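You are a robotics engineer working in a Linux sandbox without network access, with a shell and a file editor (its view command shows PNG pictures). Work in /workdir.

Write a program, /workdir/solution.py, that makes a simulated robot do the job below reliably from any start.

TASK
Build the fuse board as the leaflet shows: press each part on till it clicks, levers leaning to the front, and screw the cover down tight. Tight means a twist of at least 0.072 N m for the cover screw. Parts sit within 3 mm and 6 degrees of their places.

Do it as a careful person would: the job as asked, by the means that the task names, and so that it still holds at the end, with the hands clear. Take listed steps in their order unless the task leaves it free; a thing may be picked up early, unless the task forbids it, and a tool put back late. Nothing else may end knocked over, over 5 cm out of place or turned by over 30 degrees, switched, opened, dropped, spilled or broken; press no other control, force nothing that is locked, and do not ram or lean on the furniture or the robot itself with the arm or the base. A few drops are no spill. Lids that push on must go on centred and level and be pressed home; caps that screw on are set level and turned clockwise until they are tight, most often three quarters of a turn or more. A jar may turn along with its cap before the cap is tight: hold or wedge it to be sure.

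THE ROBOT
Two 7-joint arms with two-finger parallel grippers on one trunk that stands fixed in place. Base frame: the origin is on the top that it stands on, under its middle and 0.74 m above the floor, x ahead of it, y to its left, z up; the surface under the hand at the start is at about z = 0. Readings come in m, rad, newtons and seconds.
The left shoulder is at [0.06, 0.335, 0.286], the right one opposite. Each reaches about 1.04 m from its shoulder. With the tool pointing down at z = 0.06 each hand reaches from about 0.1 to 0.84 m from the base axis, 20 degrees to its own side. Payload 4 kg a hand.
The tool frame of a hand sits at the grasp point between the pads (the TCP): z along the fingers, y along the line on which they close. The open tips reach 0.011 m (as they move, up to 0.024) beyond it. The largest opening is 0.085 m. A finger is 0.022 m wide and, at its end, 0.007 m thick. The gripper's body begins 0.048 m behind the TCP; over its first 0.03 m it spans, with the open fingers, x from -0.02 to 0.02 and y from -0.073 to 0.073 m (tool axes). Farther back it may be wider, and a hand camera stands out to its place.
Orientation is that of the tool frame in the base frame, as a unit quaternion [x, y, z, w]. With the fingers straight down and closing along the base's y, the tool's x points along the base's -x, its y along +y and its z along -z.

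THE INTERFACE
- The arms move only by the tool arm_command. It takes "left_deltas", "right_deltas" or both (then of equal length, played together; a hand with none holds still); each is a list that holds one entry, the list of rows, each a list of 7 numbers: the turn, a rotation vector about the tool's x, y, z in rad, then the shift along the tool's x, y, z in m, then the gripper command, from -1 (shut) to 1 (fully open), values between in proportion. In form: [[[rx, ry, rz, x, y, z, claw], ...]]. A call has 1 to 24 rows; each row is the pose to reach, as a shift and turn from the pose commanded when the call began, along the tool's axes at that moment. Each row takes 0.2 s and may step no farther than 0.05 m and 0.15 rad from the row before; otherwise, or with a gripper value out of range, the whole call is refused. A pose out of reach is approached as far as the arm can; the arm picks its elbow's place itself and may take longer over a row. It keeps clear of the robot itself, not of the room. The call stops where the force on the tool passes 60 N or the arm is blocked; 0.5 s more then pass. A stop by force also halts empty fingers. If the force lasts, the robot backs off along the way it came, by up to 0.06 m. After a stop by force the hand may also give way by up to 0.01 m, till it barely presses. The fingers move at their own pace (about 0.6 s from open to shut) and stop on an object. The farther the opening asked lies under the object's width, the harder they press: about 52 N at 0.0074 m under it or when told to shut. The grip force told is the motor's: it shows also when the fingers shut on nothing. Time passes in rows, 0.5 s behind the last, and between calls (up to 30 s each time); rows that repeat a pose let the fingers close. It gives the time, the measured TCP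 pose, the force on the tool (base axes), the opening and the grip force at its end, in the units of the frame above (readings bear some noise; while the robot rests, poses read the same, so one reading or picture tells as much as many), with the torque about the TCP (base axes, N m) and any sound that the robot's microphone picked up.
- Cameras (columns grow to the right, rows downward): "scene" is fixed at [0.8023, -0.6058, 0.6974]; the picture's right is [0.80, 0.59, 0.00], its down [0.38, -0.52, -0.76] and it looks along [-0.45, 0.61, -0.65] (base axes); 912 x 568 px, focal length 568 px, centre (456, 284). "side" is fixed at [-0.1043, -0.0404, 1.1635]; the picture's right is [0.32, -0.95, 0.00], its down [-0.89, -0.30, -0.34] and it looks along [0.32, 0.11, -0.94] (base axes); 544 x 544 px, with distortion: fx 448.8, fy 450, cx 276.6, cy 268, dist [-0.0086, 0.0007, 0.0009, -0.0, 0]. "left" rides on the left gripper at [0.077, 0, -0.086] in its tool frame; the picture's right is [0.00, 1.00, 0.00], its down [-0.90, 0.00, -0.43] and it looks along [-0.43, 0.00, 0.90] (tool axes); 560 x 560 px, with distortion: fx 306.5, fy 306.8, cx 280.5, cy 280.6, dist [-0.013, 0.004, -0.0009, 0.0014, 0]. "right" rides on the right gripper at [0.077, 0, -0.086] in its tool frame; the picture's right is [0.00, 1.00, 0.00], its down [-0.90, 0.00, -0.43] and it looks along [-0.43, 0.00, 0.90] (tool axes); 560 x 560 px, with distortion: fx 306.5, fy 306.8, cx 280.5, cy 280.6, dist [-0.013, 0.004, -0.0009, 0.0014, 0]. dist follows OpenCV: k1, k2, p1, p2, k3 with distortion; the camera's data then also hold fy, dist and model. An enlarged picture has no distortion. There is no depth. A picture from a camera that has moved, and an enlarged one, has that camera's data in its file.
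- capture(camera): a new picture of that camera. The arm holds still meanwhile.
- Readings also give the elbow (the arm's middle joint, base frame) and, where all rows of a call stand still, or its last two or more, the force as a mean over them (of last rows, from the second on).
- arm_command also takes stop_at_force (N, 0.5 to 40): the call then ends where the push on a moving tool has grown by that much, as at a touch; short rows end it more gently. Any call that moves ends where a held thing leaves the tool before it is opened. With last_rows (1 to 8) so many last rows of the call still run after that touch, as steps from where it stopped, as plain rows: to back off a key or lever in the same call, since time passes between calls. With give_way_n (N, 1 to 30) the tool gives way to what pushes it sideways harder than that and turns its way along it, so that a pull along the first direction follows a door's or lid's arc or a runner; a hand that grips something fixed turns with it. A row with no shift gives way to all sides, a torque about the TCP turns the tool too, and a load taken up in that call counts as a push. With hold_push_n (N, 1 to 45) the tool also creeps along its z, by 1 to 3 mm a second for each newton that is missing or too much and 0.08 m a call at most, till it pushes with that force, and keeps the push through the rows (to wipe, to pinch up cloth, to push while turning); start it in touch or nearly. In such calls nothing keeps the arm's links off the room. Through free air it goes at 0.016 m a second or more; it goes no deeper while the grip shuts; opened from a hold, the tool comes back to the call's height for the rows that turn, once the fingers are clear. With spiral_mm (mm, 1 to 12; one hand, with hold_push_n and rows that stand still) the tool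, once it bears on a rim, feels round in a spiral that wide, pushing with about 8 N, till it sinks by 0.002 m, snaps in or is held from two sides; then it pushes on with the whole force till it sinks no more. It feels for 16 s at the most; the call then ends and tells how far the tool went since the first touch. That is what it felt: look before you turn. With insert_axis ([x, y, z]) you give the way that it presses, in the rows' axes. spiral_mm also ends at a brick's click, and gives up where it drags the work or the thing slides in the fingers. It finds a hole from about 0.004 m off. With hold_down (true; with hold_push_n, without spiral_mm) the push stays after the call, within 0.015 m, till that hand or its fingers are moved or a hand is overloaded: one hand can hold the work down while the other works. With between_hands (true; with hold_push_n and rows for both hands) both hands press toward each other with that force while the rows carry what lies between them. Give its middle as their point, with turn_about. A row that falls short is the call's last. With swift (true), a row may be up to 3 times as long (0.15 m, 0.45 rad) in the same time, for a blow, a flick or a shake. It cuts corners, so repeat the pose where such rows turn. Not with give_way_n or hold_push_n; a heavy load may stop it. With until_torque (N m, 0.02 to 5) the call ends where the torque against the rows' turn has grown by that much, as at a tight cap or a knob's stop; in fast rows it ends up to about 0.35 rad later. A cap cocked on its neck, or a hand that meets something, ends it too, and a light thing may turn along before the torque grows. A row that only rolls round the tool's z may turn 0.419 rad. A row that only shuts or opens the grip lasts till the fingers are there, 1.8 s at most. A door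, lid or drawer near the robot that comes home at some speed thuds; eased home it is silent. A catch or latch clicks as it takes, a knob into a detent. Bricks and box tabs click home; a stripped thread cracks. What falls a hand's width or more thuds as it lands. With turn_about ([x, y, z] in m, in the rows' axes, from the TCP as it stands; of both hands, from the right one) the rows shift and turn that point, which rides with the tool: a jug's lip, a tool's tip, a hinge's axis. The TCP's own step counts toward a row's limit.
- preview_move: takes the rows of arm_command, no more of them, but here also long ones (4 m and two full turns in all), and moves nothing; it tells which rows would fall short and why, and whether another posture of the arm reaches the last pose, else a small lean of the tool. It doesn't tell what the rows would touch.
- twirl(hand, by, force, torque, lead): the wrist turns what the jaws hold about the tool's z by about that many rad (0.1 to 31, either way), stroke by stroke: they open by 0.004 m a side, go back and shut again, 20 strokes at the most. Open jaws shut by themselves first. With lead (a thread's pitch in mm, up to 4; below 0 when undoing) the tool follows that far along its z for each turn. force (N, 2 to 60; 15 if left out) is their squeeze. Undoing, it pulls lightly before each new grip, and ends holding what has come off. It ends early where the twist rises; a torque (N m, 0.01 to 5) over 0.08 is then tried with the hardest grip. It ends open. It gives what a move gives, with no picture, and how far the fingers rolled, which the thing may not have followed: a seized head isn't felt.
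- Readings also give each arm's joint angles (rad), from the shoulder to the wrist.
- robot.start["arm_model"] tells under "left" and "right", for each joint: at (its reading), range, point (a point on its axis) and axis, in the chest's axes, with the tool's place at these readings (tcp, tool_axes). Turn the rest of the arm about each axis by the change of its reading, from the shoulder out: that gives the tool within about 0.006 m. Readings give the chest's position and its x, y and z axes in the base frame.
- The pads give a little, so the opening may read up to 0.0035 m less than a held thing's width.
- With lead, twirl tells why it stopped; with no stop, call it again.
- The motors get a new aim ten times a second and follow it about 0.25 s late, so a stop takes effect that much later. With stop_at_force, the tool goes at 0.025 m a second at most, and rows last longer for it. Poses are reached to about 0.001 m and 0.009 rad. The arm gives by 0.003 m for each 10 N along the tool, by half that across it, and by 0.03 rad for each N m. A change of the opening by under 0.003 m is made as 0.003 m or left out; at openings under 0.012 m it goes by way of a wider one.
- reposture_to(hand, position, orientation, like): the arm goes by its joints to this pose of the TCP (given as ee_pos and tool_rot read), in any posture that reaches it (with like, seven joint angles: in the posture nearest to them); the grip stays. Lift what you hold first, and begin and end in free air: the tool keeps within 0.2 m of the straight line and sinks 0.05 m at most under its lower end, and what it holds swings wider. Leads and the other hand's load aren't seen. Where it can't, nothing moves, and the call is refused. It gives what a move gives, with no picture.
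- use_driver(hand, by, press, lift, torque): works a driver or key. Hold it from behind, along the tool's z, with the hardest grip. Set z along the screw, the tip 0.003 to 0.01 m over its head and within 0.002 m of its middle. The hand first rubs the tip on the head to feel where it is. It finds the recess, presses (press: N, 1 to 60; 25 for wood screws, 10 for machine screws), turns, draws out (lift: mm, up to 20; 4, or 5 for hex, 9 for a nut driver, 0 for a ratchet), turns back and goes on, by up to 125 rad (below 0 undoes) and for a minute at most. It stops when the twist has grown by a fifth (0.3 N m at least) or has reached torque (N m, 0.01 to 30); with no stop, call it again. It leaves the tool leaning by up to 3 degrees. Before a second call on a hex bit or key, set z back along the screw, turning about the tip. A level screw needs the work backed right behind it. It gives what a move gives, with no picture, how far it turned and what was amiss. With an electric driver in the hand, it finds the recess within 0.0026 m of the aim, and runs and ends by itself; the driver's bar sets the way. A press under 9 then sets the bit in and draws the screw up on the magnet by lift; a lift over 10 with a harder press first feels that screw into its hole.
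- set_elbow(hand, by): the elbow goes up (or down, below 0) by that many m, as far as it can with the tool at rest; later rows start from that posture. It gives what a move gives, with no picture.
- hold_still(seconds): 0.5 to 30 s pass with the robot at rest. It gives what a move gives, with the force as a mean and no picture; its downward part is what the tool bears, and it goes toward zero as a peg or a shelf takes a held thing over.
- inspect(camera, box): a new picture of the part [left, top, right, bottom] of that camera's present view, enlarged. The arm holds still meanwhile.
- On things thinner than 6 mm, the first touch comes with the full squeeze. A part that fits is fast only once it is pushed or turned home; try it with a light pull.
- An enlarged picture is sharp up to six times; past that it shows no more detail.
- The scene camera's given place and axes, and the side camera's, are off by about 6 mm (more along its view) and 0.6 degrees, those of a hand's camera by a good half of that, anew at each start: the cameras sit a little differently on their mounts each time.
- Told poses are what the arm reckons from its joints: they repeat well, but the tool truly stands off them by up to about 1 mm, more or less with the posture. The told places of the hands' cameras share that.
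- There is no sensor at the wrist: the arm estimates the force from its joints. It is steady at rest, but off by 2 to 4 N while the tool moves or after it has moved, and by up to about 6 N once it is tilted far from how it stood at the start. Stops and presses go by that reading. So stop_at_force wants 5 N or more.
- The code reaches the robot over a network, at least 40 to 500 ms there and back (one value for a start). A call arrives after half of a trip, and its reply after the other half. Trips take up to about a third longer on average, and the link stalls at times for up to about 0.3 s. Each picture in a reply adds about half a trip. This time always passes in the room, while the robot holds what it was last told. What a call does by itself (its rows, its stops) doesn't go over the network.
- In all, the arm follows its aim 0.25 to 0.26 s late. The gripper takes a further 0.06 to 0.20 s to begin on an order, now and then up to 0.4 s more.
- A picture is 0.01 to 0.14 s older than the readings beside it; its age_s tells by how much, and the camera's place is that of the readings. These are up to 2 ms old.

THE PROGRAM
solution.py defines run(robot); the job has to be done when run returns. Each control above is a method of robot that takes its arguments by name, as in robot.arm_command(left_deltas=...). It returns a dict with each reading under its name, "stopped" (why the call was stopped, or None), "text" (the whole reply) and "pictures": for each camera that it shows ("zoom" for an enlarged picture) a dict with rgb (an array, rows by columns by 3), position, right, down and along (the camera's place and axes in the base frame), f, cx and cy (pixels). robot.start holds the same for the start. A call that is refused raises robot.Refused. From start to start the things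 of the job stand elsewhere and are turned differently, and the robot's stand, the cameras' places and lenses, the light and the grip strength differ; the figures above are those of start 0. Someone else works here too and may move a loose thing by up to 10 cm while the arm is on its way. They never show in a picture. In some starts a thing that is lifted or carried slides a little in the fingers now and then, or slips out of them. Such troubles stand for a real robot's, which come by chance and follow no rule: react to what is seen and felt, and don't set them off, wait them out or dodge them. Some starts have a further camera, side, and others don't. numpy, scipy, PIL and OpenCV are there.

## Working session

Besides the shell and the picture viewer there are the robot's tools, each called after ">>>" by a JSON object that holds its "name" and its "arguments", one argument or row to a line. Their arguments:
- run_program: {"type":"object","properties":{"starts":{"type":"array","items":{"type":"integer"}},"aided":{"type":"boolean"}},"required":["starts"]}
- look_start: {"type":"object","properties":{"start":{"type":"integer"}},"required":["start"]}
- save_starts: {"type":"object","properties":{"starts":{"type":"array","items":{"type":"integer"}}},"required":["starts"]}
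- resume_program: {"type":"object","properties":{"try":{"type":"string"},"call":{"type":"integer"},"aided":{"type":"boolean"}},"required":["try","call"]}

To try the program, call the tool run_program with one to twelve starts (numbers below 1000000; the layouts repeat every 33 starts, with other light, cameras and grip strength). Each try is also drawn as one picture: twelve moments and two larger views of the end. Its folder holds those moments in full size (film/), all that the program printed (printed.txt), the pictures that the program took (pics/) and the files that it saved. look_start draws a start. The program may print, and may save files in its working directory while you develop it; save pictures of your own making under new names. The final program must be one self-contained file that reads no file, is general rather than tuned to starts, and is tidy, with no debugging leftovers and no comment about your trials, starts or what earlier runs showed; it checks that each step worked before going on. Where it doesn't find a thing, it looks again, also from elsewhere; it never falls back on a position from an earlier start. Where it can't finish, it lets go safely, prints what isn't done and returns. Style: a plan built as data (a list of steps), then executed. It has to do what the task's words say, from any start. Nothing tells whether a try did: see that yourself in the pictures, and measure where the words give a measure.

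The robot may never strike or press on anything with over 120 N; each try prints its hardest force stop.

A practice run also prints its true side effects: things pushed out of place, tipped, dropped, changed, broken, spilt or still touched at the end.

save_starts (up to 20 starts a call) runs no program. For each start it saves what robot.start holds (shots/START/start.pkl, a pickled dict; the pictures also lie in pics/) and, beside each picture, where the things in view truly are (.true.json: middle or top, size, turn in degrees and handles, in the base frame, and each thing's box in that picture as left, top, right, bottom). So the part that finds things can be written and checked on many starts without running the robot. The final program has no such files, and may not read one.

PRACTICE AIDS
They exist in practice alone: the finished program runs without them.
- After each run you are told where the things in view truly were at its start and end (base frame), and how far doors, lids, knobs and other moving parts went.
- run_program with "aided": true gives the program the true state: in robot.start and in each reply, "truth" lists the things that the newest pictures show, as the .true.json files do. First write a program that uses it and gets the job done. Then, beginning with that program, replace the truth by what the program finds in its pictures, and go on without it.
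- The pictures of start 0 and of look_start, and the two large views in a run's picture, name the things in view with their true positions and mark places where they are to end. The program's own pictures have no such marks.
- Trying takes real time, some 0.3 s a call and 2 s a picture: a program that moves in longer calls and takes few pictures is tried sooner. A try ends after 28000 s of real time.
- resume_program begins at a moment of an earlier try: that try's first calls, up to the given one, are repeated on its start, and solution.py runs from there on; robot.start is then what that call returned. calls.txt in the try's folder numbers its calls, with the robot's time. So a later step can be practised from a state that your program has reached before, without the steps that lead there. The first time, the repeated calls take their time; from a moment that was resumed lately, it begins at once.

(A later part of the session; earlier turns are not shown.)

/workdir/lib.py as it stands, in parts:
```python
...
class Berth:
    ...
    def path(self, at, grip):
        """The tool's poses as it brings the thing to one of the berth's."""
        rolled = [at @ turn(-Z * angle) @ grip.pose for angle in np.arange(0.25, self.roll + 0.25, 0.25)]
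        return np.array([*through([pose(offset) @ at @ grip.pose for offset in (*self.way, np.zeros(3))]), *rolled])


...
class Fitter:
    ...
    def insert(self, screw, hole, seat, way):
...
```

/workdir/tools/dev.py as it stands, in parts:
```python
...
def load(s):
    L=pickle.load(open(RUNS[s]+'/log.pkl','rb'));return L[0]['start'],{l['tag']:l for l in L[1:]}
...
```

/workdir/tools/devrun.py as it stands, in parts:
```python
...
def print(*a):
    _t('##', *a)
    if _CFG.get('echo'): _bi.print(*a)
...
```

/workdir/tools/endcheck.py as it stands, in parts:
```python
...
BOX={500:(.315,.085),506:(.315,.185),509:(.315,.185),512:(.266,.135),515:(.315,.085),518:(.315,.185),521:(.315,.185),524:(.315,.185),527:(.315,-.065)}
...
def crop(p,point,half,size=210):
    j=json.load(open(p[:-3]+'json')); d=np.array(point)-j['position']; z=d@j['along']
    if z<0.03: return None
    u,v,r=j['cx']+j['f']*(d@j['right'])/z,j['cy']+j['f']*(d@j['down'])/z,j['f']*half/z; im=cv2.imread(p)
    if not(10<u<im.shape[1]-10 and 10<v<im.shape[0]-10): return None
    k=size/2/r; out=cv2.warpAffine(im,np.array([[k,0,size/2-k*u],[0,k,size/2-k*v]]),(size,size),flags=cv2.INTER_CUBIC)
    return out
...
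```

View /workdir/tmp/screws2.png

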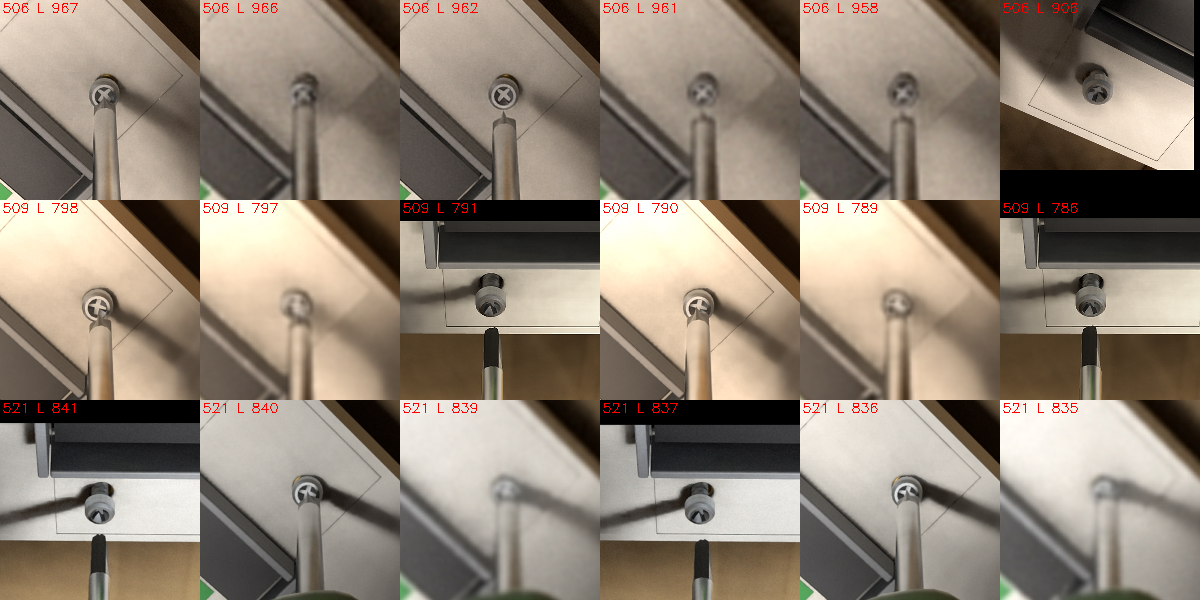

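View /workdir/tmp/bus506.png

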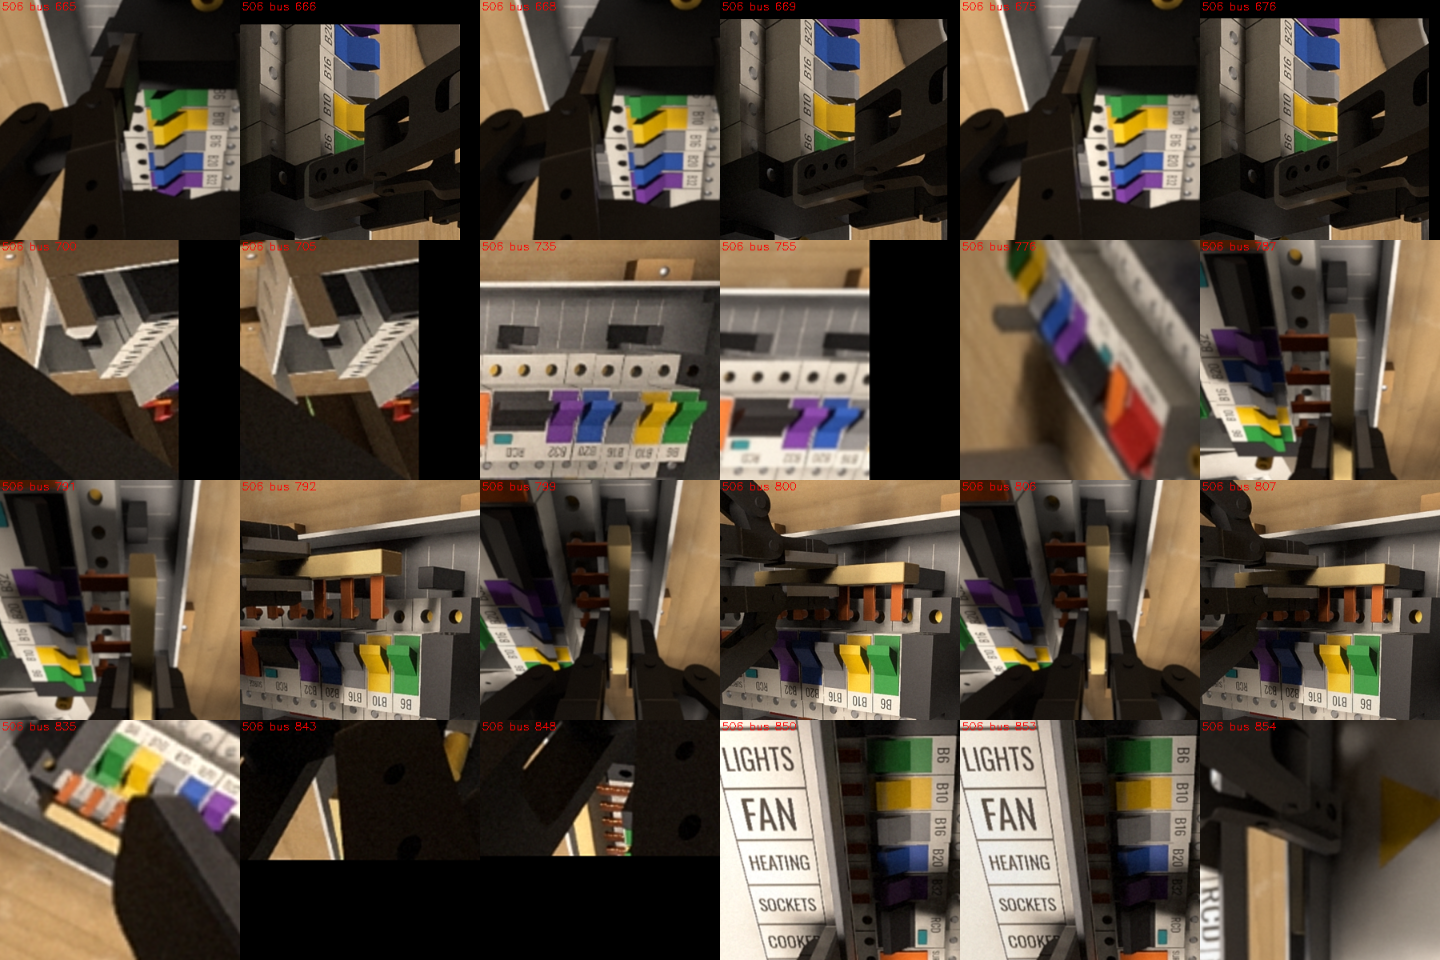

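```bash
cd /workdir && cat > tools/endcheck3.py <<'E'
import sys; sys.path.insert(0,'tools')
from endcheck import *
rows=[]
for s in (506,509,521):
    x,y=BOX[s]; j=json.load(open(f'runs/076_start{s}/pics/000_scene.json')); W=cv2.imread(f'runs/076_start{s}/pics/000_scene.png').shape; row=[]
    for p in sorted(glob.glob(f'runs/076_start{s}/film/*.png'))[-3:]:
        im=cv2.imread(p); d=np.array((x,y+.09,.08))-j['position']; z=d@j['along']; k0=im.shape[0]/W[0]
        u=(j['f']*(d@j['right'])/z+j['cx']-W[1]/2)*k0+im.shape[1]/2; v=(j['cy']+j['f']*(d@j['down'])/z)*k0; k=200/(j['f']*k0*.1/z)
        c=cv2.warpAffine(im,np.array([[k,0,200-k*u],[0,k,200-k*v]]),(400,400),flags=cv2.INTER_CUBIC); cv2.putText(c,f"{s} {p.split('/')[-1]}",(2,14),0,.5,(0,0,255),1); row.append(c)
    rows.append(np.hstack(row)); print(s,im.shape,W)
cv2.imwrite('tmp/screws3.png',np.vstack(rows))
E
python tools/endcheck3.py; grep -c "left the tool" runs/076_start5*/printed.txt; grep -c "slid in" runs/076_start5*/printed.txt; grep -h "tight at" runs/076_start5*/printed.txt | sort | sed -n '1p;$p'
```

```text
506 (400, 640, 3) (568, 912, 3)
509 (400, 640, 3) (568, 912, 3)
521 (400, 640, 3) (568, 912, 3)
runs/076_start500/printed.txt:0
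runs/076_start503/printed.txt:2
runs/076_start506/printed.txt:4
runs/076_start509/printed.txt:0
runs/076_start512/printed.txt:1
runs/076_start515/printed.txt:0
runs/076_start518/printed.txt:0
runs/076_start521/printed.txt:0
runs/076_start524/printed.txt:0
runs/076_start527/printed.txt:0
runs/076_start500/printed.txt:0
runs/076_start503/printed.txt:1
runs/076_start506/printed.txt:0
runs/076_start509/printed.txt:0
runs/076_start512/printed.txt:0
runs/076_start515/printed.txt:0
runs/076_start518/printed.txt:0
runs/076_start521/printed.txt:1
runs/076_start524/printed.txt:0
runs/076_start527/printed.txt:0
  tight at 0.26 N m
  tight at 0.79 N m
```

View /workdir/tmp/screws3.png

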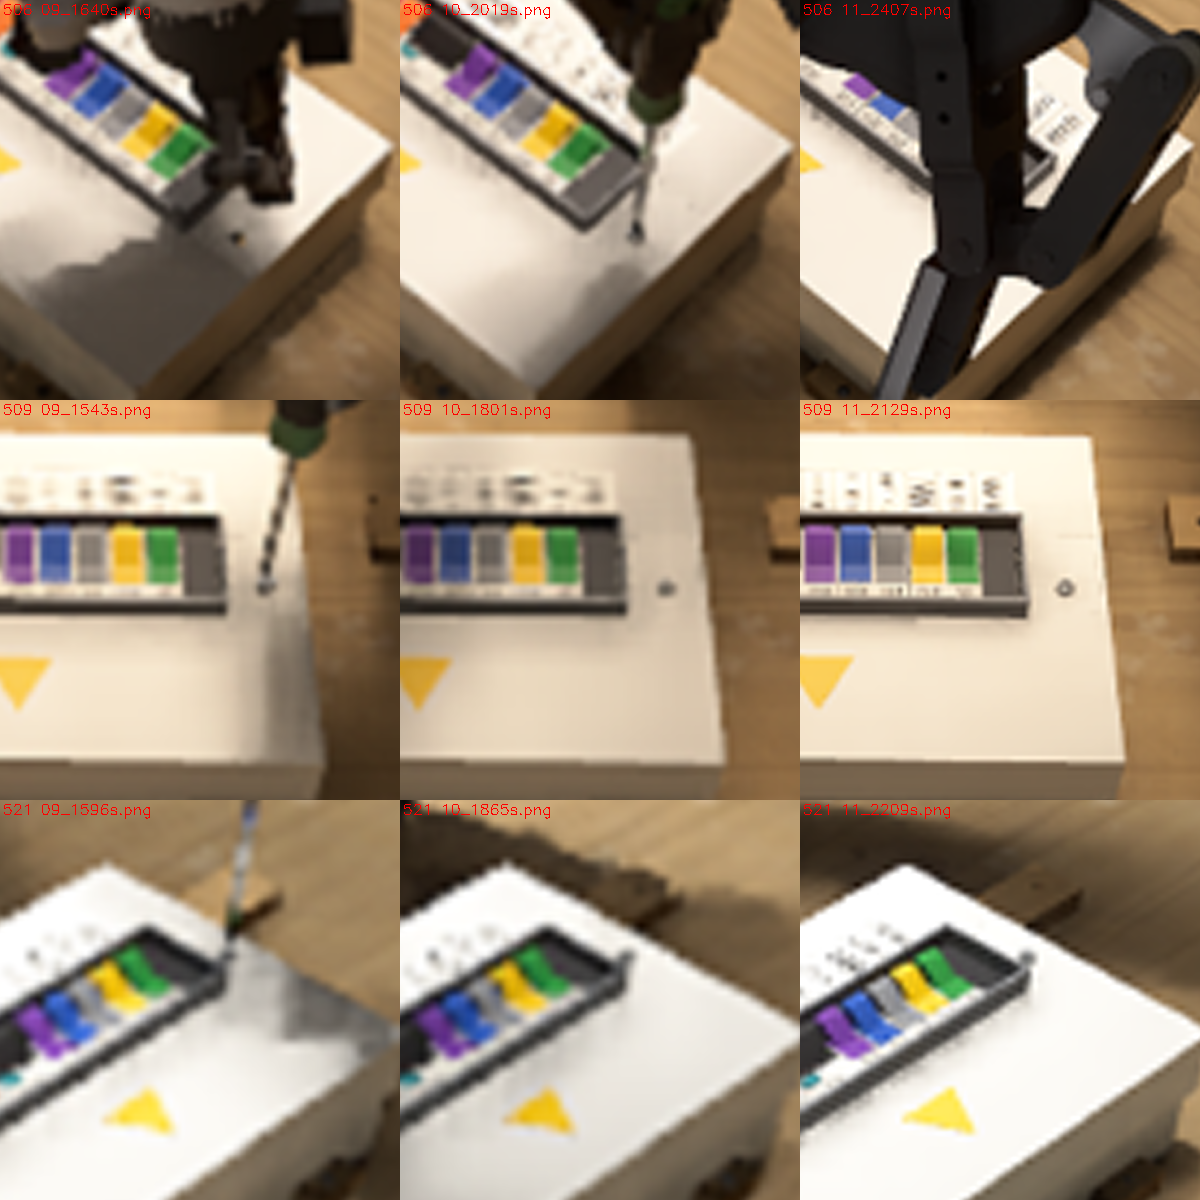

